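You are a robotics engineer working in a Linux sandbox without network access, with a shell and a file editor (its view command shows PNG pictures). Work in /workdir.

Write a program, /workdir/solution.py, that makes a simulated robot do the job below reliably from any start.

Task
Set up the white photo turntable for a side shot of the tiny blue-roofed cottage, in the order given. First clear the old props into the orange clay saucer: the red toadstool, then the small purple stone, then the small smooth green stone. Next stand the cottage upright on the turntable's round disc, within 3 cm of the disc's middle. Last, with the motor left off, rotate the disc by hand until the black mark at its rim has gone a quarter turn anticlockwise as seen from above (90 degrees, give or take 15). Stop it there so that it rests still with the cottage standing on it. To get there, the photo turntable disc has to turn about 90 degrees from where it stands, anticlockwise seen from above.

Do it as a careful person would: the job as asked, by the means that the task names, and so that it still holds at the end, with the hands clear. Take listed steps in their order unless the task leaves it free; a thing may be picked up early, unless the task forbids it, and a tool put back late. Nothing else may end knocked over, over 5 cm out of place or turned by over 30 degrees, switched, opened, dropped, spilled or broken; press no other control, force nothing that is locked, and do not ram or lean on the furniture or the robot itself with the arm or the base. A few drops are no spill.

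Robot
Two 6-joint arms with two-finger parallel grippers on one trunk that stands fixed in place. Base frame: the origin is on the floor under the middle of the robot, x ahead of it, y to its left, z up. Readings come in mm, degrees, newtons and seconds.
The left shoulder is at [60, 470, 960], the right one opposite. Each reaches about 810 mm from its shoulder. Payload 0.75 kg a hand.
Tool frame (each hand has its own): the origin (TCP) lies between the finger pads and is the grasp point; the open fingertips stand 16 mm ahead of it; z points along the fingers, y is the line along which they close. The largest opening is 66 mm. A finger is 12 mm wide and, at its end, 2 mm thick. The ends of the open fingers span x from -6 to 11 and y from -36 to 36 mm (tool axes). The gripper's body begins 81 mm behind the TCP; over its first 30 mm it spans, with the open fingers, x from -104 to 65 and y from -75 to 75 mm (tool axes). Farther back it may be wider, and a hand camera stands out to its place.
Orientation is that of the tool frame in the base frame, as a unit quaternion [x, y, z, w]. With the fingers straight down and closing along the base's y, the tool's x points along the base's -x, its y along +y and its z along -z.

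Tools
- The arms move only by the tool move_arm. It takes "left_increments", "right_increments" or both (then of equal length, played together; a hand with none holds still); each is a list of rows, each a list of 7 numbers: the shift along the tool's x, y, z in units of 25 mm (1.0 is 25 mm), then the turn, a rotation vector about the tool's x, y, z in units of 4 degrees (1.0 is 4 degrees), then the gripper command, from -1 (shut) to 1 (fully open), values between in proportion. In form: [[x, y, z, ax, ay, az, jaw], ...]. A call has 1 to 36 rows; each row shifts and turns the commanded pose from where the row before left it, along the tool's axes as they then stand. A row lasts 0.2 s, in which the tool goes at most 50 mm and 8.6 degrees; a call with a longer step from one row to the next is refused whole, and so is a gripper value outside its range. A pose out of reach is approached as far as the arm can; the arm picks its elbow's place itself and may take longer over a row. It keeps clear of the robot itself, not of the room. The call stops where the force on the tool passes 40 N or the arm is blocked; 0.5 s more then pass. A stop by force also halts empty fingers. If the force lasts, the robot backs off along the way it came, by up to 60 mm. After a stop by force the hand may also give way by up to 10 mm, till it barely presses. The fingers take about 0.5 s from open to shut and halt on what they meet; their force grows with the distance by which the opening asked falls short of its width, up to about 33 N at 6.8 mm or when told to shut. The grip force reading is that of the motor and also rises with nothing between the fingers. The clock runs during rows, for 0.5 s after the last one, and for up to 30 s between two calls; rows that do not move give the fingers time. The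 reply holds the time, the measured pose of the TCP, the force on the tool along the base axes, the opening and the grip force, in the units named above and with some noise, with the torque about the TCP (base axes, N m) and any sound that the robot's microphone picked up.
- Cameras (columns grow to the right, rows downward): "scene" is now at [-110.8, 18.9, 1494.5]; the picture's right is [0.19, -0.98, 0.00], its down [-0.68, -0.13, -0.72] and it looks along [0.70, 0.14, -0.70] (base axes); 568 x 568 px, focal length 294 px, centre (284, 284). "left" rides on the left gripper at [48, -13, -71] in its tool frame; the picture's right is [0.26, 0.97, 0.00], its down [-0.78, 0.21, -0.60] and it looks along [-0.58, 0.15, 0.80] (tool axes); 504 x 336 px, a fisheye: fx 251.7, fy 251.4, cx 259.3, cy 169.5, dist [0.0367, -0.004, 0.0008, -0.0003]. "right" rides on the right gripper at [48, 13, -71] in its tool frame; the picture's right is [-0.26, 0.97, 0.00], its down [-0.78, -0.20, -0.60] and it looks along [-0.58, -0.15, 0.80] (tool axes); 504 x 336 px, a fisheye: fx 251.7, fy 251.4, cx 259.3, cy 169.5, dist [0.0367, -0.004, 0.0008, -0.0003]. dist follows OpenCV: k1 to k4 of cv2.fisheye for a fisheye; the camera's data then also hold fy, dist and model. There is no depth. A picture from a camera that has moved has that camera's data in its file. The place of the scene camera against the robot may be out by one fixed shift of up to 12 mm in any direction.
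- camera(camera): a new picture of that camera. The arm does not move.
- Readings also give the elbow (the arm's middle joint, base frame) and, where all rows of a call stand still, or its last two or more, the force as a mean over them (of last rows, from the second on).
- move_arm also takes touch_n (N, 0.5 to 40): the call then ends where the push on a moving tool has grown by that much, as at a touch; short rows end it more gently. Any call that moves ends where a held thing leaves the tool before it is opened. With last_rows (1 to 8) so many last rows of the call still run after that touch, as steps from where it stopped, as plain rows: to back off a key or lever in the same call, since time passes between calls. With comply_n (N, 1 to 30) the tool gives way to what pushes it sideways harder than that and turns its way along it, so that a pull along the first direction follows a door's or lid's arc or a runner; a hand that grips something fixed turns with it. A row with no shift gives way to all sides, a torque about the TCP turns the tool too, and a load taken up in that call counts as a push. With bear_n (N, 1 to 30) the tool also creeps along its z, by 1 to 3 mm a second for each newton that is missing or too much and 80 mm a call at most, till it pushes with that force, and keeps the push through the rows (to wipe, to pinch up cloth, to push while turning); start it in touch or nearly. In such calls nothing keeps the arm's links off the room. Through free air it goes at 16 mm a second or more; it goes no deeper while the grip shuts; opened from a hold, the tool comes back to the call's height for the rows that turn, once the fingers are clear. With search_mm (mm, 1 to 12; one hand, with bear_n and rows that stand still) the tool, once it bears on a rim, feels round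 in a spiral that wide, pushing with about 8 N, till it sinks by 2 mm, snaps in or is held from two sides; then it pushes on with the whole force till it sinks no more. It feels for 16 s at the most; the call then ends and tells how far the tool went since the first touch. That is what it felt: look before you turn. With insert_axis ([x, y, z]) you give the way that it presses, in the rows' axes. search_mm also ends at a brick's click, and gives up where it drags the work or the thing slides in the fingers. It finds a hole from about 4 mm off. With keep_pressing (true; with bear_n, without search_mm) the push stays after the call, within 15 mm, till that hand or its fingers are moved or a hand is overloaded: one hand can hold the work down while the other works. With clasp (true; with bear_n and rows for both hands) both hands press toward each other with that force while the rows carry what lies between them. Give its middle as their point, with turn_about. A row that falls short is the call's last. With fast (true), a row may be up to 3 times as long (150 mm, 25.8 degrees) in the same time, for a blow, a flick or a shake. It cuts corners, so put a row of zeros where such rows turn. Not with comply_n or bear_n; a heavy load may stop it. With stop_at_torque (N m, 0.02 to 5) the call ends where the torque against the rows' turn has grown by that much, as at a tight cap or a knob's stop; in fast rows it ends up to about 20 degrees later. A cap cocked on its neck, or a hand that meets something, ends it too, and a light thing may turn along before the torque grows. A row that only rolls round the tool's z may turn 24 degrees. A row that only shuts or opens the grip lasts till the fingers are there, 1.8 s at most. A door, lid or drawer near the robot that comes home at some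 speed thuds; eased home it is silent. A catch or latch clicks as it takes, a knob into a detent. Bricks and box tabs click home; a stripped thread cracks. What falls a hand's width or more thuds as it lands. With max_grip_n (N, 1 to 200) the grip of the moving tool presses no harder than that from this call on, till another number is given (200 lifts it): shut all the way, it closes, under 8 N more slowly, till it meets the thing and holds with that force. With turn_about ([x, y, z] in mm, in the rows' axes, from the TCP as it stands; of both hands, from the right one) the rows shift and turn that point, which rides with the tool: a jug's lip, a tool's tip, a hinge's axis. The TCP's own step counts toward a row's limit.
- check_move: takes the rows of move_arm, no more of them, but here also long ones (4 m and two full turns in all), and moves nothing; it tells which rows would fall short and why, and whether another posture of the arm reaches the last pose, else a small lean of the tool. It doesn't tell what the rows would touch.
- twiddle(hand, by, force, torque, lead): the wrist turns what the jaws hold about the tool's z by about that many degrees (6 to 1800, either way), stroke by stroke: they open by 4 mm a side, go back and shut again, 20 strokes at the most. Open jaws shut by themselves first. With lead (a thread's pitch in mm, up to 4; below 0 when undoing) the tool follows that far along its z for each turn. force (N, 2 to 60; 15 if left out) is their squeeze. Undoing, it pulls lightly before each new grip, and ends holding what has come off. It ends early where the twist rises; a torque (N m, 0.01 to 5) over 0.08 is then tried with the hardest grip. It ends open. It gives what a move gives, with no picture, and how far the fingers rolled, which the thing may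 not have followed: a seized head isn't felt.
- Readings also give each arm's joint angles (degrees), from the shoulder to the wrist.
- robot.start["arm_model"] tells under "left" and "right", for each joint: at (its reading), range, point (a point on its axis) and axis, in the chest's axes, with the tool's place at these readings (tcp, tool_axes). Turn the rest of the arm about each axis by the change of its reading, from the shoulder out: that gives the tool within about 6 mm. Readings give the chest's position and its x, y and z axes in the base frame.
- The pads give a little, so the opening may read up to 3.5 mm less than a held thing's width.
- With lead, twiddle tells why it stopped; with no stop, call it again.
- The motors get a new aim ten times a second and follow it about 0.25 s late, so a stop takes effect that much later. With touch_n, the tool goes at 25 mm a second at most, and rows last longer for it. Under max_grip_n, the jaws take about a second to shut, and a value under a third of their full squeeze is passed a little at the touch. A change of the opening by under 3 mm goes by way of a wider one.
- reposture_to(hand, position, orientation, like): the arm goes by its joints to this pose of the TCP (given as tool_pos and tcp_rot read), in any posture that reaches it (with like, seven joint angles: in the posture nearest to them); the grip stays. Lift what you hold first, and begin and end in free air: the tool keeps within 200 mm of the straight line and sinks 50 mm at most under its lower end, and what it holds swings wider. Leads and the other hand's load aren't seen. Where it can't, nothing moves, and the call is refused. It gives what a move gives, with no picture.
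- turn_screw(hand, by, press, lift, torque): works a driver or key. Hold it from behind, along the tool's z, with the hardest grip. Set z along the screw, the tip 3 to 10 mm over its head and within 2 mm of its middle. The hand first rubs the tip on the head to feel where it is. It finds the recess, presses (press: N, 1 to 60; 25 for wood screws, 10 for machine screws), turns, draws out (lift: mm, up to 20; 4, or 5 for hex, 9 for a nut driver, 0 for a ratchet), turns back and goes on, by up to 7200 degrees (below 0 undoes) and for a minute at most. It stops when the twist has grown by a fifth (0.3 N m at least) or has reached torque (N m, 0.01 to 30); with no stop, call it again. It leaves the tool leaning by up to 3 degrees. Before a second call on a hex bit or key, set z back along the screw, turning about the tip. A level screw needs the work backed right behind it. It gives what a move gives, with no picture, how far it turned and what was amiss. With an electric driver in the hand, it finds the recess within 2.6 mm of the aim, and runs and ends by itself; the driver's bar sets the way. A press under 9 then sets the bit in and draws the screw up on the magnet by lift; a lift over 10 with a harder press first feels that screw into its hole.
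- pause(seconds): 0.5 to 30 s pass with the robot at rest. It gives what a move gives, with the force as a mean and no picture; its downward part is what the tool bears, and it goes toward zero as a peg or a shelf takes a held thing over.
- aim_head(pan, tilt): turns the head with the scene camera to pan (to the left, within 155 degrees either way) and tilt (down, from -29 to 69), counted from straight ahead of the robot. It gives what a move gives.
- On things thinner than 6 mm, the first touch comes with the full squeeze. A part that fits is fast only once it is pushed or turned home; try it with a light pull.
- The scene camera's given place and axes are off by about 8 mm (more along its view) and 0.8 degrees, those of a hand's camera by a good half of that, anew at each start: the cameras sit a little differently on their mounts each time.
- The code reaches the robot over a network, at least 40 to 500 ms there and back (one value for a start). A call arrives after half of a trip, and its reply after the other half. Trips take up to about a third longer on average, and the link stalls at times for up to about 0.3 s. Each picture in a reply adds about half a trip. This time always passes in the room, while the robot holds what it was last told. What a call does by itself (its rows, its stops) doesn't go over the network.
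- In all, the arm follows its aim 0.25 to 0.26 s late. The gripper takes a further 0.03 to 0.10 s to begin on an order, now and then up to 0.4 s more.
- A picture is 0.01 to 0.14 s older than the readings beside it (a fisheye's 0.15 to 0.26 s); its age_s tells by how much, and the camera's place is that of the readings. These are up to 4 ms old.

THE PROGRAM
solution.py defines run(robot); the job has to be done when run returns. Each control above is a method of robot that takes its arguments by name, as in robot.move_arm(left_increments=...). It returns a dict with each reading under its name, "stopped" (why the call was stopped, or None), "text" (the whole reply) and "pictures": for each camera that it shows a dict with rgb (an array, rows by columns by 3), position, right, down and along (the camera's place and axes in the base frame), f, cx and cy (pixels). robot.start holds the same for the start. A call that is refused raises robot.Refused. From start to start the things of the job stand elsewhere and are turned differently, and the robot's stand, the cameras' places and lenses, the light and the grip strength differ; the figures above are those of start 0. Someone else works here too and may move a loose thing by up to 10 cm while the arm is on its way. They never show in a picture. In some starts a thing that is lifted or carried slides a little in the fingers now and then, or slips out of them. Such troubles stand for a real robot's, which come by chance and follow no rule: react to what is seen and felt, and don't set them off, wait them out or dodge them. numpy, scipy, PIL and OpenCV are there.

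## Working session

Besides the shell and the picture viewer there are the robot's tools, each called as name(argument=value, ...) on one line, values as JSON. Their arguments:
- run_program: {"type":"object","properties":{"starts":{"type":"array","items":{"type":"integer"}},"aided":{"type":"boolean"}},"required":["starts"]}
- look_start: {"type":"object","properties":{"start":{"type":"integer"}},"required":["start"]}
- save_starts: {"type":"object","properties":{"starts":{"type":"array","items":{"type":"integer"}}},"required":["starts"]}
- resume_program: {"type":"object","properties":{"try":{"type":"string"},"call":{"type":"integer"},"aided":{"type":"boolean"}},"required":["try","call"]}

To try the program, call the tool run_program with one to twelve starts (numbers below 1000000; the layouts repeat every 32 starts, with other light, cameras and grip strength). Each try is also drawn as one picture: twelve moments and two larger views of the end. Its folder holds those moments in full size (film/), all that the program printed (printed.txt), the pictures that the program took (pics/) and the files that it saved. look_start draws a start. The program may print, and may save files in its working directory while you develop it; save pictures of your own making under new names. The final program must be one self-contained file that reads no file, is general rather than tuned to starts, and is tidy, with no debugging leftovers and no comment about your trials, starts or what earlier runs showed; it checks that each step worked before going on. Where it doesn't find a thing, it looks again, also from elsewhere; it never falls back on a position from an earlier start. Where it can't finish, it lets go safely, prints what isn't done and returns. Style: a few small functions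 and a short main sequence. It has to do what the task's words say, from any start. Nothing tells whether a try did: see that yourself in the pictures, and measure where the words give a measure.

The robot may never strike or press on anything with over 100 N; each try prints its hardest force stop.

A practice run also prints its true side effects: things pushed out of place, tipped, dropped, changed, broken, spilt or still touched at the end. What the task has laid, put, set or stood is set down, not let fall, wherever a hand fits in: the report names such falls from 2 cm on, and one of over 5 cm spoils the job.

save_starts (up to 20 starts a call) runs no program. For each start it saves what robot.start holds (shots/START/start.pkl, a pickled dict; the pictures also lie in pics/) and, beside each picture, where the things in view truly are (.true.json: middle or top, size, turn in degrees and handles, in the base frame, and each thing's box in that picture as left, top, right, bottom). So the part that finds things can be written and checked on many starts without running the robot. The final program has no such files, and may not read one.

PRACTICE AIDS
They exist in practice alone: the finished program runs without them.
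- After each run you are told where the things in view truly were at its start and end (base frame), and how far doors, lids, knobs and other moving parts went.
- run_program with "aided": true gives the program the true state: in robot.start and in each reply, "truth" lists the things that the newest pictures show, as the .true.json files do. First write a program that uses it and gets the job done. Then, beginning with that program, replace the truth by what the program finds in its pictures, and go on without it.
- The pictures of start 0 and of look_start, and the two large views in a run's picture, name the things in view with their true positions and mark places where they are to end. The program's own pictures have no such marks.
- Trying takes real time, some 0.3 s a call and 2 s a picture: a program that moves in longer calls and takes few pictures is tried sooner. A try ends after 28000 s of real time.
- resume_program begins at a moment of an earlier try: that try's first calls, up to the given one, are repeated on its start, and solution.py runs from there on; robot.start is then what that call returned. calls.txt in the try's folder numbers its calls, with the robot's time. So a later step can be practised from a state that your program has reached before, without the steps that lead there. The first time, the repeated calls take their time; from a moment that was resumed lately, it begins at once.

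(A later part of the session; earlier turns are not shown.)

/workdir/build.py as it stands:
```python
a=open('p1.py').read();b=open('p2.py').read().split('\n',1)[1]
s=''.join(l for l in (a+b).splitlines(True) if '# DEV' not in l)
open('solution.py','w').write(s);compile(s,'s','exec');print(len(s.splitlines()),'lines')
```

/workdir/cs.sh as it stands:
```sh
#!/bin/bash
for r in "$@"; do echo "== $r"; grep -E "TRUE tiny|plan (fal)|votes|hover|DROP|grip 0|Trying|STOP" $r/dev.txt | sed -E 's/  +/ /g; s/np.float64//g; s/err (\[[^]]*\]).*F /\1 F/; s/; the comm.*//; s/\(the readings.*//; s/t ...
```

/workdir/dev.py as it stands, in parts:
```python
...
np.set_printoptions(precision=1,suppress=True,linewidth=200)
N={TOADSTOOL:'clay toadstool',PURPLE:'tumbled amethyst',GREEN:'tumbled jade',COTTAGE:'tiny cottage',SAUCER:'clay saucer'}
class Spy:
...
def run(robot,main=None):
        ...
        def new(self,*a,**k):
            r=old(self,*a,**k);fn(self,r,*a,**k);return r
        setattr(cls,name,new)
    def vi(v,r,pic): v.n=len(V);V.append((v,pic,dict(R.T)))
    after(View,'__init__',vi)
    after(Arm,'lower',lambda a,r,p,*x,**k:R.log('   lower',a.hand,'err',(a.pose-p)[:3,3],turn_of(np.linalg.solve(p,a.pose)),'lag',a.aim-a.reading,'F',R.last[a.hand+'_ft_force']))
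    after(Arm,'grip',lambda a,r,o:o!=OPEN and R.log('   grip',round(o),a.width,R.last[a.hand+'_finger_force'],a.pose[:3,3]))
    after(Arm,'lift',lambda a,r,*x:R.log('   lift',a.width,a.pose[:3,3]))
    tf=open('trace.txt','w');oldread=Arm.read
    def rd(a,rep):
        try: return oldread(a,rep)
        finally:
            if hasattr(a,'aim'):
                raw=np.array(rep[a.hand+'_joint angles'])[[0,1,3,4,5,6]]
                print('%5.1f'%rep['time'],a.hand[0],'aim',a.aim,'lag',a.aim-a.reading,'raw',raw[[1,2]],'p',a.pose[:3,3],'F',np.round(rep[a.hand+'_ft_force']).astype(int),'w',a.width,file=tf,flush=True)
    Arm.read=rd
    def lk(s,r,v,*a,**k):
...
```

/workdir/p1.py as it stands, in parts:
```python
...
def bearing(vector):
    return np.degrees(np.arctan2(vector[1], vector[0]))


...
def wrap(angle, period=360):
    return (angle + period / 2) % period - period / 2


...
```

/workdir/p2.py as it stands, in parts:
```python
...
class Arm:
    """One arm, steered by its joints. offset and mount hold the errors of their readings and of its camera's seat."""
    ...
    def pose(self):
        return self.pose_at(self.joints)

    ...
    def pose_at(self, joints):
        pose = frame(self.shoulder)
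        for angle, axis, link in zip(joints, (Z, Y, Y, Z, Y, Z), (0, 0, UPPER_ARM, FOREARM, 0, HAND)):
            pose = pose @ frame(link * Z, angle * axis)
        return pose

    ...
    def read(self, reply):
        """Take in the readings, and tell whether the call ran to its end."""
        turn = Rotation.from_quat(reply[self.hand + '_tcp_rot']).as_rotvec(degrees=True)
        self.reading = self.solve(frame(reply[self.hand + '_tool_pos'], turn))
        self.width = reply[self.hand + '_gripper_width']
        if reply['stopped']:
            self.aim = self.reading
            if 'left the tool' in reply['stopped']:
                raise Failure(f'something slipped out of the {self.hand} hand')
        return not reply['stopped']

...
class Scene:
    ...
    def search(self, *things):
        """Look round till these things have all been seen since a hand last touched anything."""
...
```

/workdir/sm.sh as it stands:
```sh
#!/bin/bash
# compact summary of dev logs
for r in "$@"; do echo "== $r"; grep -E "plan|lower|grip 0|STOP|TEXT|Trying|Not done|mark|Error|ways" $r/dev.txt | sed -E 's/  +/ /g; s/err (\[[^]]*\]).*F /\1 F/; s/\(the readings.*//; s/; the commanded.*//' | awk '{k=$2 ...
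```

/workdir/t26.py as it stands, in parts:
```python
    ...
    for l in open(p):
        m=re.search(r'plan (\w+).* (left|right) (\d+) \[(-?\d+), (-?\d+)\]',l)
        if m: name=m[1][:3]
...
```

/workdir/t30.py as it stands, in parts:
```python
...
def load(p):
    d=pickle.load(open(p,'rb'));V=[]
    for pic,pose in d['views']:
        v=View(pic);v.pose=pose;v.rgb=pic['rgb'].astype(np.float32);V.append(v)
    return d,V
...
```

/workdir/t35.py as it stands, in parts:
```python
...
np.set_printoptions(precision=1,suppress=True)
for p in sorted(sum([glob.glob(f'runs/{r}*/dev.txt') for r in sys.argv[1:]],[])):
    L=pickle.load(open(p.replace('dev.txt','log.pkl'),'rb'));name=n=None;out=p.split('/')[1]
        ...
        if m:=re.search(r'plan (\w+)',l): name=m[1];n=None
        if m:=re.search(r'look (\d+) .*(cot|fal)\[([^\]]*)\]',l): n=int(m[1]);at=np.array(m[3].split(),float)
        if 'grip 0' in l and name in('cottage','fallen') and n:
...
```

```bash
cd /workdir && cat > t37.py <<'E'
import re,glob,pickle,sys,types
from p2 import *
NM={'green':'tumbled jade','purple':'tumbled amethyst','cottage':'tiny cottage','red':'clay toadstool'}
rows={k:[] for k in NM}
for p in sorted(sum([glob.glob(f'runs/{r}*/dev.txt') for r in sys.argv[1:]],[])):
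    try: L=pickle.load(open(p.replace('dev.txt','log.pkl'),'rb'));tr=open(p.replace('dev.txt','trace.txt')).read().split('\n')
    except Exception: continue
    arms={h[0]:Arm(types.SimpleNamespace(start=L['start']),h) for h in('left','right')}
    for a,(o,m) in zip(arms.values(),L['arms']): a.offset=o
    T={};last=None
    for l in open(p):
        if m:=re.search(r'TRUE ([a-z ]+) \[([^\]]*)\] (\S+) (\S+)',l): T[m[1]]=(np.array(m[2].split(','),float),float(m[3]),m[4])
        if m:=re.search(r'plan (\w+).* (left|right) (\d+) \[(-?\d+)',l): name,hd,lean=m[1],int(m[3]),int(m[4])
        if (m:=re.search(r'grip 0 (\S+) \S+ (\[.*\])',l)):
            last=None
            if name in NM and float(m[1])>5:
                t=[x for x in tr if 'p '+m[2] in x and x.endswith('w '+m[1])][0];a=arms[t.split()[1]]
                aim,lag=[np.array(x.split(),float) for x in re.findall(r'\[([^\]]*)\]',t)[:2]];pose=a.pose_at(aim-lag+a.offset)
                last=[abs(round(wrap(bearing(pose[:,1])+90-T[NM[name]][1],180))),abs(round(wrap(hd,180))),float(m[1]),lean,''];rows[name].append(last)
        if 'left the tool' in l and last: last[-1]='SLIP'
for k in('green','purple','cottage'): print(k,' '.join('%d(%d):%.0f%s'%(r[0],r[1],r[2],r[4]) for r in sorted(rows[k])),'\n')
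print(len(rows['red']),[r for r in rows['red'] if r[-1]])
E
python t37.py 011 012 013 014 016 018
```

```text
green 4(0):24 6(0):24 7(0):24 7(15):24 8(0):24 8(15):26 8(15):26 9(0):24 10(0):24 10(15):26 11(0):24 12(0):24 12(15):24 13(15):24 17(15):24 20(15):24 21(15):24 23(30):27 27(15):22 29(30):30SLIP 30(15):23 30(30):31 41(45):32 42(45):32SLIP 43(30):24 73(90):30 74(60):30 81(75):30 

purple 0(0):20 1(0):19 1(0):20 2(0):19 2(0):20 2(0):20 7(0):18 7(0):19 7(0):19 7(0):19 8(0):19 8(0):19 8(0):19 8(0):19 8(0):19 9(0):19 9(15):20 10(15):20 10(15):20 12(15):20 15(15):20 17(15):19 18(15):19 21(15):21 25(15):19 28(30):22 33(30):19 35(30):20 37(30):17 39(15):21 42(45):22 43(45):23 

cottage 0(0):28 0(0):28 0(0):28 0(0):28 0(0):28 0(0):28SLIP 0(0):29 0(0):29 0(0):29 0(0):29 0(0):30 0(0):30 1(0):27 1(0):28 1(0):28 1(0):28 1(0):28 1(0):28 1(0):28 1(0):28 1(0):29 1(0):29 1(0):29 1(0):29 1(0):29 1(0):29 1(0):30 1(0):30 2(0):27 15(15):30SLIP 16(15):30SLIP 59(60):43 60(60):42 88(90):35 88(90):36 89(90):35 89(90):35 89(90):35 89(90):35 89(90):38 90(90):34 90(90):35 90(90):35 

29 []
```

```bash
cd /workdir && ./sm.sh runs/018_start270 | sed -n 2,26p; awk '($1>=212 && $1<=228)||($1>=252 && $1<=271)' runs/018_start270/trace.txt | sed -E 's/  +/ /g; s/raw \[[^]]*\]//' | cut -c1-150; grep -E "^ *2[23][0-9] .*(TRUE|look)" runs/018_start270/dev.txt | sed -E 's/  +/ /g'; cat show.py; ls runs/018_start270/film
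```

```text
 76 plan red toadstool 1.7 left 300 [30, 0] 30 [497. -4. 884.] 91 45
 90 lower left [ 0.6 -0.1 1.2] F[10.4, -3.1, 3.7]
 92 grip 0 22.3 19.6 [ 439.3 237.7 1011.6]
 95 plan red toadstool 1.0 left 300 [30, 0] 30 [495. -4. 884.] 91 46
 104 lower left [ 1.3 -2.2 9.4] F[7.1, -9.8, 4.1]
 118 plan purple stone 1.7 left 165 [20, 0] 20 [476. 25. 884.] 72 42
 128 plan purple stone 1.8 left 15 [20, 0] 20 [476. 25. 884.] 69 42
 136 plan purple stone 1.4 left 195 [20, 0] 20 [470. 23. 884.] 73 47
 147 lower left [ 0.4 -0.4 1.7] F[11.8, -2.2, 4.9]
 149 grip 0 19.0 19.1 [ 500.9 335.2 1008.3]
 152 plan purple stone 0.8 left 195 [20, 0] 20 [470. 23. 884.] 47 47
 163 lower left [ 0.6 -1.4 2.1] F[6.0, -8.1, 4.5]
 171 plan green stone 3.2 right 195 [-10, 0] 20 [462. -2. 884.] 52 41
 178 ways [34. 39. 44. 90.]
 188 plan green stone 3.8 right 180 [40, 0] 25 [460. 4. 884.] 80 42
 188 ways [73. 32. 43. 91.]
 204 lower right [0.7 1.5 1.9] F[2.9, 6.5, 3.0]
 206 grip 0 24.2 18.8 [ 390.7 -105.9 899.8]
 209 plan green stone 2.7 right 180 [40, 0] 25 [462. 6. 884.] 78 40
 213 plan green stone 2.6 right 180 [40, 0] 20 [452. 7. 884.] 78 34
 219 lower right [ 1.6 2.4 20.8] F[5.5, 8.8, 5.5]
 226 plan cottage 10.0 left 345 [40, -15] 38 [501. 313. 988.] 29 85
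 264 lower left [-1.2 -1.3 9. ] F[9.1, -11.8, 4.3]
 266 grip 0 30.2 19.5 [578.2 58. 910.6]
 270 STOPPED stopped in row 5 (left hand): the held thing left the tool
212.1 r aim [ 58.2 50.7 40.7 -20. 68.8 45.3] lag [-0.3 -0.4 -1. 0.3 -0.3 -0.3]  p [434.7 -0.8 960.5] F [-14 -20 -4] w 24.1
212.9 r aim [ 58.2 48.5 40.7 -20. 68.8 45.3] lag [-0.1 -2.7 -0.5 -0.1 -0.2 0.1]  p [436. 0.9 962.3] F [-4 -5 -8] w 24.1
214.2 r aim [ 58.3 49.5 40.2 -19.9 69.2 45.1] lag [-0. -1.7 -0.7 0.1 0.1 -0.2]  p [436.2 1.2 963.3] F [-1 -1 -2] w 24.1
215.2 r aim [ 57.5 54.3 32.9 -15.9 76.5 42.4] lag [-0.1 -0.2 -1.3 -0.1 0.7 -0. ]  p [432.7 2.1 961.2] F [-16 -24 -7] w 24.1
216.0 r aim [ 57.7 53.4 32.9 -16.1 76.5 42.6] lag [ 0.1 -1.3 -0.3 -0.2 0.2 0.2]  p [433.8 3. 963.6] F [ 7 11 5] w 24.1
217.8 r aim [ 56. 60.2 29.2 -15.6 74.1 41.4] lag [-0. -1.3 0.6 -0.3 -0.9 0.1]  p [454.4 8. 921.9] F [-17 -24 -2] w 24.1
218.7 r aim [ 56.2 59.8 30. -16. 73.6 41.9] lag [ 0.2 -1.7 1.5 -0.5 -1. 0.5]  p [455.5 9. 921.9] F [6 9 6] w 24.1
220.1 r aim [ 56.2 59.8 30. -16. 73.6 41.9] lag [ 0.2 -1.8 0.7 -0.4 -0.3 0.4]  p [455.3 8.4 916.6] F [5 8 2] w 35.1
221.9 r aim [ 56. 60. 23.2 -15.2 78.9 40.2] lag [-0. -1.6 -0.8 0.1 0.2 -0.4]  p [455.6 8.8 945.2] F [-11 -17 -7] w 35.1
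223.4 r aim [ 57.5 50.2 33.5 -15.8 78.2 42. ] lag [ 0.1 -3.4 0.9 -0.2 -0.5 -0. ]  p [431.2 -3.5 976.5] F [19 30 5] w 35.1
225.1 r aim [ 57.5 50.2 33.5 -15.8 78.2 42. ] lag [ 0.1 -3.1 0.2 -0.1 -0.3 -0.1]  p [430.5 -4.6 976.3] F [18 28 5] w 56.1
226.2 r aim [ 57.5 50.2 33.5 -15.8 78.2 42. ] lag [ 0.1 -3.1 0.2 -0.1 -0.4 -0.1]  p [430.4 -4.6 976.6] F [ 7 10 0] w 56.1
256.9 l aim [-51.3 41. 33. 38.7 85.1 -76.4] lag [-0.3 -0.2 -1. 0.6 -0.2 -0.2]  p [ 501.1 108.6 1118. ] F [-17 21 -12] w 55.7
258.7 l aim [-51.3 56.9 34.9 41.5 71.3 -87.2] lag [-0. -0.2 0.4 0.3 -0.8 -0.4]  p [541.5 56.6 969.3] F [ 4 -5 7] w 55.7
259.8 l aim [-51.3 56.9 34.9 41.5 71.3 -87.2] lag [-0. -0.3 0.3 0.3 -0.7 -0.4]  p [541.5 56.4 968.6] F [ 3 -4 7] w 55.7
261.9 l aim [-48.6 69.9 16.4 40.6 76.4 -85.1] lag [ 0.4 0.7 -2.9 -0.1 0.9 0.8]  p [574.9 57.2 928. ] F [-22 24 -3] w 55.7
262.7 l aim [-48.6 67.4 21.3 41.5 73.1 -87.5] lag [ 0.3 -1.2 -0.1 0.3 -0.6 -0.2]  p [576.5 57.5 924.4] F [ 4 -5 4] w 55.7
263.7 l aim [-48.6 66.9 24.7 42.2 70.4 -89.4] lag [ 0.3 -1. 0.1 0.3 -0.6 0.2]  p [577.5 57.3 915.1] F [ 9 -12 4] w 55.7
265.7 l aim [-48.6 66.9 24.7 42.2 70.4 -89.4] lag [ 0.2 -0.9 -1.2 -0.2 0.5 0.8]  p [578.2 58. 910.6] F [ 10 -12 4] w 30.2
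267.6 l aim [-48.8 66. 19.7 41. 74.3 -86.4] lag [ 0. -2.7 -1. 0. -0. 0.4]  p [577. 58.8 925.3] F [-5 6 -9] w 30.0
270.1 l aim [-52.4 57.2 34.2 42.6 73.9 -92. ] lag [0. 0. 0. 0. 0. 0.]  p [534.2 54.8 971.6] F [-7 10 -2] w 0.0
 226 TRUE tumbled jade [449.0, 12.0, 899.0] 28.0 29
 226 look 29 red[494. -3. 884.]0 gre[459. 8. 884.]69 cot[583. 62. 880.]41 sau[480. 10. 880.]0 pur[473. 31. 884.]108
from p2 import *
import pickle,sys
def load(run):
    d=pickle.load(open(f'runs/{run}/log.pkl','rb'));V=[]
    for pic,pose,T in d['views']:
        v=View(pic);v.pose=pose;v.rgb=pic['rgb'];v.T=T;V.append(v)
    return d,V
def sheet(ims,n=3):
    h=max(i.shape[0] for i in ims);w=max(i.shape[1] for i in ims)
    ims=[cv2.copyMakeBorder(i,0,h-i.shape[0],0,w-i.shape[1],0) for i in ims]
    while len(ims)%n: ims.append(0*ims[0])
    cv2.imwrite('v/a.png',np.vstack([np.hstack(ims[i:i+n]) for i in range(0,len(ims),n)]))
if __name__=='__main__':
    ims=[]
    for a in sys.argv[1:]:
        if 'start' in a: d,V=load(a);continue
        v=V[int(a)];im=v.rgb[...,::-1]
        if v.lens is None:
            u=v.pixels(carry(d['table'],(0,-230,900)));im=cv2.resize(cv2.getRectSubPix(im.copy(),(252,168),tuple(map(float,u))),None,fx=2,fy=2,interpolation=cv2.INTER_CUBIC)
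        im=im.copy();cv2.putText(im,a,(3,16),0,.6,(0,255,255),2);ims.append(im)
    sheet(ims,min(3,len(ims)))
00_0s.png
01_35s.png
02_98s.png
03_125s.png
04_176s.png
05_246s.png
06_355s.png
07_496s.png
08_574s.png
09_666s.png
10_801s.png
11_884s.png
```

```bash
cd /workdir && wc -l p1.py p2.py build.py dev.py && cat p1.py
```

```text
  361 p1.py
  624 p2.py
    3 build.py
   59 dev.py
 1047 total
"""Clear the photo turntable into the saucer, stand the cottage on it and turn the disc a quarter.

Lengths are in mm, angles in degrees, poses are 4 x 4 matrices in the robot's base frame.
"""
from contextlib import suppress
from itertools import product

import cv2
import numpy as np
from scipy.ndimage import label, maximum_filter, minimum_filter
from scipy.optimize import least_squares
from scipy.spatial import ConvexHull, cKDTree
from scipy.spatial.transform import Rotation

BENCH, SAUCER_FLOOR, HOUSING, DISC = LEVELS = 880.0, 884.0, 975.0, 988.0
DISC_RADIUS, HOUSING_HALF, EAVES = 125, 160, 19
X, Y, Z = np.eye(3)
UPPER_ARM, FOREARM, HAND, REACH, STRETCH = 305.85, 300, 199.75, 580, 600
WAIST, SHOULDER, ELBOW, TWIST, WRIST = range(5)
FINGERTIPS = np.array([(6.5, -34, 16), (6.5, 34, 16)])
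OPEN, WIDE = 66, 56
HEADINGS = np.arange(0, 360, 15)
LEANS = np.array([(out, side) for side in (0, -15, 15) for out in (-20, -10, 0, 10, 20, 25, 30, 35, 40, 45, 50, 55)])
HOVER, CEILING = 60, 1120


class Failure(Exception):
    """A step that cannot be finished."""


# ---------------------------------------------------------------- geometry

def frame(shift=(0, 0, 0), turn=(0, 0, 0)):
    pose = np.eye(4)
    pose[:3, :3] = cv2.Rodrigues(np.radians(turn))[0]
    pose[:3, 3] = shift
    return pose


def turn_of(pose):
    return Rotation.from_matrix(pose[:3, :3]).as_rotvec(degrees=True)


def carry(pose, points):
    return np.asarray(points) @ pose[:3, :3].T + pose[:3, 3]


def bearing(vector):
    return np.degrees(np.arctan2(vector[1], vector[0]))


def toward(angle):
    angle = np.radians(angle)
    return np.stack([np.cos(angle), np.sin(angle), 0 * angle], axis=-1)


def wrap(angle, period=360):
    return (angle + period / 2) % period - period / 2


def apart(a, b):
    """Level distance between two poses."""
    return np.linalg.norm(a[:2, 3] - b[:2, 3])


def hand_pose(point, heading, lean, side=0):
    """Fingers down, then leaning out towards the heading and to its side. They close across the heading."""
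    return frame(point, heading * Z) @ frame(turn=side * X) @ frame(turn=(180 - lean) * Y)


def grid(*axes):
    return np.stack(np.meshgrid(*axes, indexing='ij'), axis=-1).reshape(-1, len(axes)).astype(float)


def rings(*circles):
    return np.vstack([radius * toward(np.arange(0, 360, 12)) + z * Z for radius, z in circles])


def pebble(*size):
    return rings(*[(np.cos(a), 1 + np.sin(a)) for a in np.linspace(-1.2, 1.2, 7)]) * size / 2


def housing(rounding=22):
    """Points on the turntable's rounded housing, and their normals."""
    low, high = np.array([(10 - HOUSING_HALF, -HOUSING_HALF, BENCH), (HOUSING_HALF, HOUSING_HALF, HOUSING)])
    box = grid(*map(np.linspace, low, high, (53, 53, 17)))
    box = box[((box == low) | (box == high)).any(axis=1)]
    core = np.clip(box, low + rounding, high - rounding)
    normals = (box - core) / np.linalg.norm(box - core, axis=1, keepdims=True)
    return core + rounding * normals, normals


# ---------------------------------------------------------------- things

class Thing:
    """shape: points of its coloured part. tint: a score of log(R/G) and log(B/G), over 1 where it is surely that colour.
    waist: the height at which it is gripped. awkward: the cost of each heading (from its long axis) and lean of the hand.
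    rocks: the tilt from which it rights itself. sways: how far the hand may lean sideways.
    guise: another shape that it may show. tilt: how far it has to be tipped back, having fallen towards its +x."""

    def __init__(self, name, shape, tint, waist=0, awkward=0, rocks=0, sways=0, guise=None, tilt=0):
        self.name, self.shape, self.tint, self.waist, self.tilt = name, shape, tint, waist, tilt
        self.middle, self.round = shape.mean(axis=0), np.isscalar(awkward)
        self.guesses = [(shape, yaw, 0) for yaw in ([0] if self.round else (30, 90, 150)) if not tilt]
        self.guesses += [(guise, yaw, 0.2) for yaw in ((60, 180, 300) if self.round else (60, 120)) if guise is not None]
        self.awkward = 0 * ASKEW + awkward + np.where(abs(LEANS[:, 1]) > sways, np.inf, 0)
        # The cost of going from one lean to another: leaving the thing as it lies, or tipped back.
        upturn = tilt * toward(HEADINGS)[:, None, None, :2]
        askance = [np.linalg.norm((LEANS - LEANS[:, None] - turn) * (1, 2), axis=-1) / (rocks + 1) for turn in (0, upturn)]
        self.keeping, self.righting = [np.where(off < 1, 1.5 * off ** 2, np.inf) for off in askance]
        pads = frame((-3.5, 0, min(-4, waist - 18.5)))
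        self.grips = np.array([[hand_pose((waist + abs(side) / 3) * Z, heading, lean, side) @ pads for lean, side in LEANS]
                               for heading in HEADINGS])


def toppled(shape, waist, tilt, yaw=0):
    """The shape tipped over about its waist and lying on the floor, and the waist's height then."""
    shape = carry(frame(turn=tilt * Y) @ frame(-waist * Z, yaw * Z), shape)
    return shape - shape[:, 2].min() * Z, -shape[:, 2].min()


def cottage_skin():
    """Points all over the cottage's walls and roof."""
    cells = grid(range(-18, 19), range(-15, 16), range(35))
    x, y, z = abs(cells).T
    depth = np.where(z < EAVES, [16 - x, 12 - y, z], [18 - x, 34 - y - z, z - EAVES]).min(axis=0)
    return cells[np.isin(depth, (0, 1))]


ASKEW = np.sin(np.radians(HEADINGS[:, None])) ** 2
SQUARELY = (wrap(HEADINGS[:, None], 90) / 8) ** 2 + ASKEW * (1 + 0.6 * abs(LEANS[:, 1]))
CAP = rings((13.5, 16), (12.5, 21), (9.5, 25.5), (5, 28.5))
ROOF = np.vstack([grid((-18, 0, 18), (-14.7, 0, 14.7), [EAVES]), grid((-18, 0, 18), [0], (29, 33))])
SKIN = cottage_skin()
TOADSTOOL = Thing('red toadstool', CAP, lambda r, b: np.minimum(r + 1.1 * b - 0.08, r - b - 0.2) / 0.2,
                  waist=18, rocks=5, guise=toppled(CAP, 20, 80)[0])
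PURPLE = Thing('purple stone', pebble(29, 21, 17), lambda r, b: np.minimum(r + 0.02, b - 0.06) / 0.1,
               waist=8.5, awkward=2 * ASKEW, rocks=30)
GREEN = Thing('green stone', pebble(33, 26, 18), lambda r, b: np.minimum(-r - 0.02, 0.27 - abs(b + 0.3)) / 0.12,
              waist=9, awkward=1.5 * ASKEW, rocks=30)
COTTAGE = Thing('cottage', ROOF, lambda r, b: np.minimum(b + 0.15, 0.12 - r + 0.4 * np.minimum(b, 0.15)) / 0.24,
                waist=16, awkward=SQUARELY, rocks=15, sways=15, guise=ROOF[ROOF[:, 1] >= 0])
FALLEN = [Thing('fallen cottage', shape, COTTAGE.tint, waist, SQUARELY, rocks=28, tilt=back)
          for tilt, yaw, back in ((84, 0, 84), (82, 90, 82), (135, 90, 58))
          for shape, waist in [toppled(SKIN, COTTAGE.waist, tilt, yaw)]]
SAUCER = Thing('saucer', rings((46, 18), (40, 9), (34, 0)), lambda r, b: np.minimum(r - 0.35, -b - 0.15) / 0.16)
PROPS = TOADSTOOL, PURPLE, GREEN
THINGS = (SAUCER, COTTAGE) + PROPS


# ---------------------------------------------------------------- seeing

class View:
    """A picture with its camera."""

    def __init__(self, picture):
        self.pose = frame(picture['position'])
        self.pose[:3, :3] = np.column_stack([picture[key] for key in ('right', 'down', 'along')])
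        self.focal = np.array([picture['f'], picture.get('fy', picture['f'])])
        self.centre = np.array([picture['cx'], picture['cy']])
        self.lens = np.append(picture['dist'][::-1], 1) if 'dist' in picture else None
        rgb = cv2.GaussianBlur(picture['rgb'].astype(np.float32), (0, 0), 0.7)
        self.colours = np.log(rgb + 8)
        r, g, b = cv2.split(self.colours)
        self.red, self.blue, self.light = r - g, b - g, rgb.max(axis=2)
        self.size = np.array(self.light.shape[::-1])

    def pixels(self, points):
        local = (np.asarray(points) - self.pose[:3, 3]) @ self.pose[:3, :3]
        side = np.linalg.norm(local[..., :2], axis=-1, keepdims=True) + 1e-9
        angle = np.minimum(np.arctan2(side, local[..., 2:]), 1.5)
        radius = np.tan(angle) if self.lens is None else angle * np.polyval(self.lens, angle ** 2)
        return local[..., :2] / side * radius * self.focal + self.centre

    def on_level(self, pixel, z):
        offset = (pixel - self.centre) / self.focal
        radius = np.linalg.norm(offset) + 1e-9
        angle = np.arctan(radius)
        for _ in range(0 if self.lens is None else 6):
            angle = radius / np.polyval(self.lens, angle ** 2)
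        ray = self.pose[:3, :3] @ np.append(offset / radius * np.sin(angle), np.cos(angle))
        return self.pose[:3, 3] + ray * (z - self.pose[2, 3]) / min(ray[2], -1e-3)

    def sample(self, image, points):
        at = np.clip(np.rint(self.pixels(points)), 0, self.size - 1).astype(int)
        return image[at[..., 1], at[..., 0]]

    def contrast(self, image, template, poses):
        """How well a template of (points, weight) parts suits the image at each pose."""
        return sum(weight * self.sample(image, [carry(pose, points) for pose in poses]).mean(axis=1)
                   for points, weight in template)


def find_turntable(view):
    """The turntable's pose on the floor plan, from its white housing on the black plate."""
    along = np.arange(-130, 131, 20)
    template = [(grid(along[::3], along[::3], [HOUSING]), 1)]
    for size, z, weight in (151, BENCH + 22, 0.5), (164, BENCH + 6, -1), (176, BENCH + 6, -1), (185, BENCH, 1):
        template.append((np.vstack([grid([11 - size], along, [z]), grid(along, [-size], [z])]), weight))
    best = frame()
    for steps in (grid(range(300, 750, 8), range(-200, 600, 8), [0]),
                  grid(range(-14, 15, 2), range(-14, 15, 2), range(-8, 9))):
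        poses = [best @ frame((x, y, 0), yaw * Z) for x, y, yaw in steps]
        scores = view.contrast(np.log(view.light + 20), template, poses)
        best = poses[scores.argmax()]
    return best if scores.max() > 3.8 else None


def centre_turntable(views, table):
    """Shift the turntable till the outline of its white housing runs along the sharpest edges in all these views."""
    (points, normals), scores = housing(), 0
    poses = [table @ frame(shift) for shift in grid(range(-20, 21), range(-20, 21), [0])]
    for view in views:
        sight = points - carry(np.linalg.inv(table), view.pose[:3, 3])
        rim = (abs((sight * normals).sum(axis=1)) < 0.12 * np.linalg.norm(sight, axis=1)) & (normals[:, 2] > 0)
        template = [(points[rim] - 3 * normals[rim], 1), (points[rim] + 3 * normals[rim], -1)]
        scores += view.contrast(view.light, template, poses)
    return poses[scores.argmax()]


def find_jars(view, table):
    """Points filling the glass jars, whose foot, lid and walls look greyer than the wood."""
    def walls(radius):
        return grid([0], (-radius, radius), range(20, 160, 10))

    template = [(rings((46, 2)), 1.5), (rings((59, 0)), -1), (rings((32, 2)), -0.5), (walls(47), 1), (walls(60), -1),
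                (rings((45, 165)), 1), (rings((25, 165)), -0.5), (rings((68, 165)), -0.5)]
    feet = carry(table, grid(range(-150, 100, 5), range(-800, -250, 5), [BENCH]))
    poses = [frame(foot, bearing(foot - view.pose[:3, 3]) * Z) for foot in feet]
    scores = view.contrast(np.clip(view.blue, -0.42, -0.05), template, poses)
    for _ in range(2):
        if scores.max() > 0.17:
            foot = feet[scores.argmax()]
            yield foot + rings(*grid((18, 36, 55), range(0, 181, 10)))
            scores[np.linalg.norm(feet - foot, axis=1) < 140] = 0


def outlines(view, thing):
    """Convex outlines of the patches in the thing's colour, cut from loosely to strictly, and whether each is vivid."""
    tint = thing.tint(view.red, view.blue)
    for least, dimmest in (0, 70), (0.3, 70), (0.6, 70), (0.2, 20), (0.6, 20), (1, 20), (1.4, 20), (1.8, 20), (2.2, 20):
        mask = ((tint > least) & (view.light > np.where(tint > 1, 20, dimmest))).astype(np.uint8)
        for patch in cv2.findContours(mask, cv2.RETR_LIST, cv2.CHAIN_APPROX_SIMPLE)[0]:
            if cv2.contourArea(patch, True) < -8:
                filled = cv2.fillConvexPoly(np.zeros_like(mask), cv2.convexHull(patch), 1)
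                most, best = np.percentile(tint[filled > 0], (40, 80))
                if most > 0:
                    yield cv2.findContours(filled, cv2.RETR_LIST, cv2.CHAIN_APPROX_NONE)[0][0][:, 0], best > 0.9


def fit_outline(view, shape, edge, start):
    """Shift and turn a shape from the start pose till it fills the outline: (misfit in pixels, pose)."""
    def pose(x):
        return frame(start[:3, 3] + (x[0], x[1], 0), x[2] * Z) @ frame(turn=turn_of(start))

    def misfit(x):
        sides = ConvexHull(view.pixels(carry(pose(x), shape)), qhull_options='QJ').equations
        return np.append((edge @ sides[:, :2].T + sides[:, 2]).max(axis=1) + 0.5 - x[3], 2 * x[3])

    fit = least_squares(misfit, np.ones(4), loss='cauchy', f_scale=1.5, ftol=1e-3, diff_step=1e-3, x_scale=(1, 1, 5, 1))
    return np.abs(fit.fun[:-1]).mean() + 0.3 * abs(fit.x[3]), pose(fit.x)


def matches(view, thing, level_at, expected):
    """Poses of the thing that explain a patch, each with a doubt that is under 1 for a good match.
    Where the thing is expected, a paler and rougher patch will do."""
    for (edge, vivid), level in product(outlines(view, thing), LEVELS):
        inside = edge[((edge > 1) & (edge < view.size - 2)).all(axis=1)]
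        foot = view.on_level(edge.mean(axis=0), level + thing.middle[2])
        foot[2], sight = level, foot - view.pose[:3, 3]
        awaited = expected is not None and apart(frame(foot), expected) < 20
        plain = len(inside) > 0.55 * len(edge) and sight[2] < -0.27 * np.linalg.norm(sight)
        if plain and (vivid or awaited) and level_at(foot, thing) == level:
            for shape, yaw, doubt in thing.guesses:
                guess, area = frame(foot, (bearing(sight) + yaw) * Z), cv2.contourArea(edge)
                if 0.4 < area / ConvexHull(view.pixels(carry(guess, shape))).volume < 1.8:
                    misfit, pose = fit_outline(view, shape, inside[::len(inside) // 90 + 1], guess)
                    yield (doubt + misfit / (0.45 + 0.04 * np.sqrt(area))) / (2.5 if awaited else 1), pose


def find(view, thing, level_at, expected=None):
    """The pose that matches best, if any does."""
    return min([*matches(view, thing, level_at, expected), (1, None)], key=lambda match: match[0])[1]


def cottage_spots(views, feet):
    """The feet over which the views agree best on a small patch of the roof's blue, and of the walls' cream."""
    scores = 0
    for view in views:
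        tints = np.dstack([COTTAGE.tint(view.red, view.blue) * (view.light > 20),
                           (0.2 - abs(view.red - 0.05)) / 0.12 * (view.light > 70)]).clip(0, 1.5)
        inner, outer = [view.sample(tints, feet[:, None] + rings(circle)[::2]) for circle in ((6, 20), (32, 10))]
        scores += np.maximum(inner.mean(axis=1) - np.percentile(outer, 75, axis=1), 0)
    return feet[scores.argmax(axis=0)]


def roof_and_walls(colours):
    """How much each of these log colours stands out from the others like the cottage's roof, and like its walls."""
    r, g, b = (colours - np.median(colours, axis=0)).T
    roof = np.clip(np.minimum((b - r) / 0.5, -r / 0.3), 0, 1)
    walls = np.minimum(np.hypot(np.minimum(r - g, 0), b - g) / 0.35, 0.7) * (r - g < 0.2)
    return np.column_stack([roof, walls * (1 - roof)])


def fit_cottage(views, form, foot, cell=1.5):
    """The pose near the foot in which a drawing of this form is most like all the views: (likeness, form, pose)."""
    skin, turns = form.shape if form.tilt else SKIN, [frame(turn=yaw * Z) for yaw in range(0, 360, 10)]
    shifts, total = grid(range(-10, 11), range(-10, 11), [0]), 0
    for view in views:
        axes = Rotation.align_vectors(foot + 15 * Z - view.pose[:3, 3], Z)[0].as_matrix()
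        points = foot + 15 * Z + cell * grid(range(-35, 36), range(-35, 36), [0]) @ axes.T
        cutout, likeness = roof_and_walls(view.sample(view.colours, points)).reshape(71, 71, 2), []
        for turn in turns:
            x, y, depth = (carry(turn, skin - 15 * Z) @ axes / cell + 20.5).astype(np.int8).T
            drawing, order = np.zeros((41, 41, 2), np.float32), np.argsort(-depth, kind='stable')
            drawing[x[order], y[order]] = np.where(SKIN[order, 2:] < EAVES, (0, 0.5), (1, 0))
            likeness.append(cv2.matchTemplate(cutout, drawing, cv2.TM_CCOEFF_NORMED).clip(0) ** 4)
        x, y, _ = np.rint(shifts @ axes + 15).astype(int).T
        total += (maximum_filter(likeness, (1, 5, 5)) + 0.2 * np.array(likeness))[:, x, y]
    turn, shift = np.unravel_index(total.argmax(), total.shape)
    return total.max(), form, frame(foot + cell * shifts[shift]) @ turns[turn]


def find_plants(view, table, loose):
    """Points filling the low moss and the potted plants: upright columns whose strong colour hides the wood."""
    wood = carry(table, grid(range(-150, 150, 10), range(-450, -220, 10), [BENCH]))
    clay, moss = view.red > 0.5, view.blue < np.median(view.sample(view.blue, wood)) - 0.25
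    other = np.ones(clay.shape, np.uint8)
    for points in loose:
        outline = cv2.convexHull(np.rint(view.pixels(points)).astype(np.int32))
        for thickness in -1, 5:
            cv2.drawContours(other, [outline], 0, 0, thickness)
    feet = carry(table, grid(range(-170, 260, 8), range(-800, -200, 8), [BENCH]))
    columns = feet[:, None] + np.arange(4, 45, 10)[:, None] * Z
    pots = feet[view.sample(clay & other, columns).all(axis=1), None] + grid((-12, 12), (-20, 20), range(10, 140, 15))
    cushions = columns[view.sample(moss & other, columns[:, :3]).all(axis=1), :3]
    return np.vstack([pots.reshape(-1, 3), cushions.reshape(-1, 3)])


def find_mark(view, table):
    """Bearing of the black mark from the disc's middle: a short dark streak with white all round it."""
    angles, radii = np.arange(0, 360, 0.5), np.arange(84, 133, 2)
    points = table[:3, 3] + DISC * Z + radii[:, None, None] * toward(angles)
    pixels, light = view.pixels(points), np.log(view.sample(view.light, points) + 8)
    grey = np.hypot(view.sample(view.red, points), view.sample(view.blue, points)) < 0.35
    usable = grey & ((pixels > 0) & (pixels < view.size)).all(axis=2)
    around = minimum_filter(light * (usable & (light > np.log(110))), footprint=np.pad(np.zeros((15, 17)), 1, constant_values=1), mode='wrap')
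    depth = (around - maximum_filter(np.where(usable, light, np.inf), (5, 1)))[8:-8].max(axis=0)
    return float(angles[depth.argmax()]) if depth.max() > 0.08 else None


def find_fingertips(views, mount):
    """Pixels of the open fingertips: they alone stay dark in all of a hand camera's pictures."""
    light, tool = np.max([view.light for view in views], axis=0), views[0].pose @ np.linalg.inv(mount)
    for tip in FINGERTIPS:
        guess, root = views[0].pixels(carry(tool, [tip, tip * (0, 1.1, 0)]))
        left, top = guess.astype(int) - 50
        shade = light[top:top + 101, left:left + 101].T
        patches = label(shade < np.percentile(shade, (2, 70)) @ (0.65, 0.35))[0]
        finger = np.argwhere(patches == np.bincount(patches[patches > 0]).argmax()) + (left, top)
        yield finger[np.argsort(finger @ (root - guess))[:5]].mean(axis=0)
```

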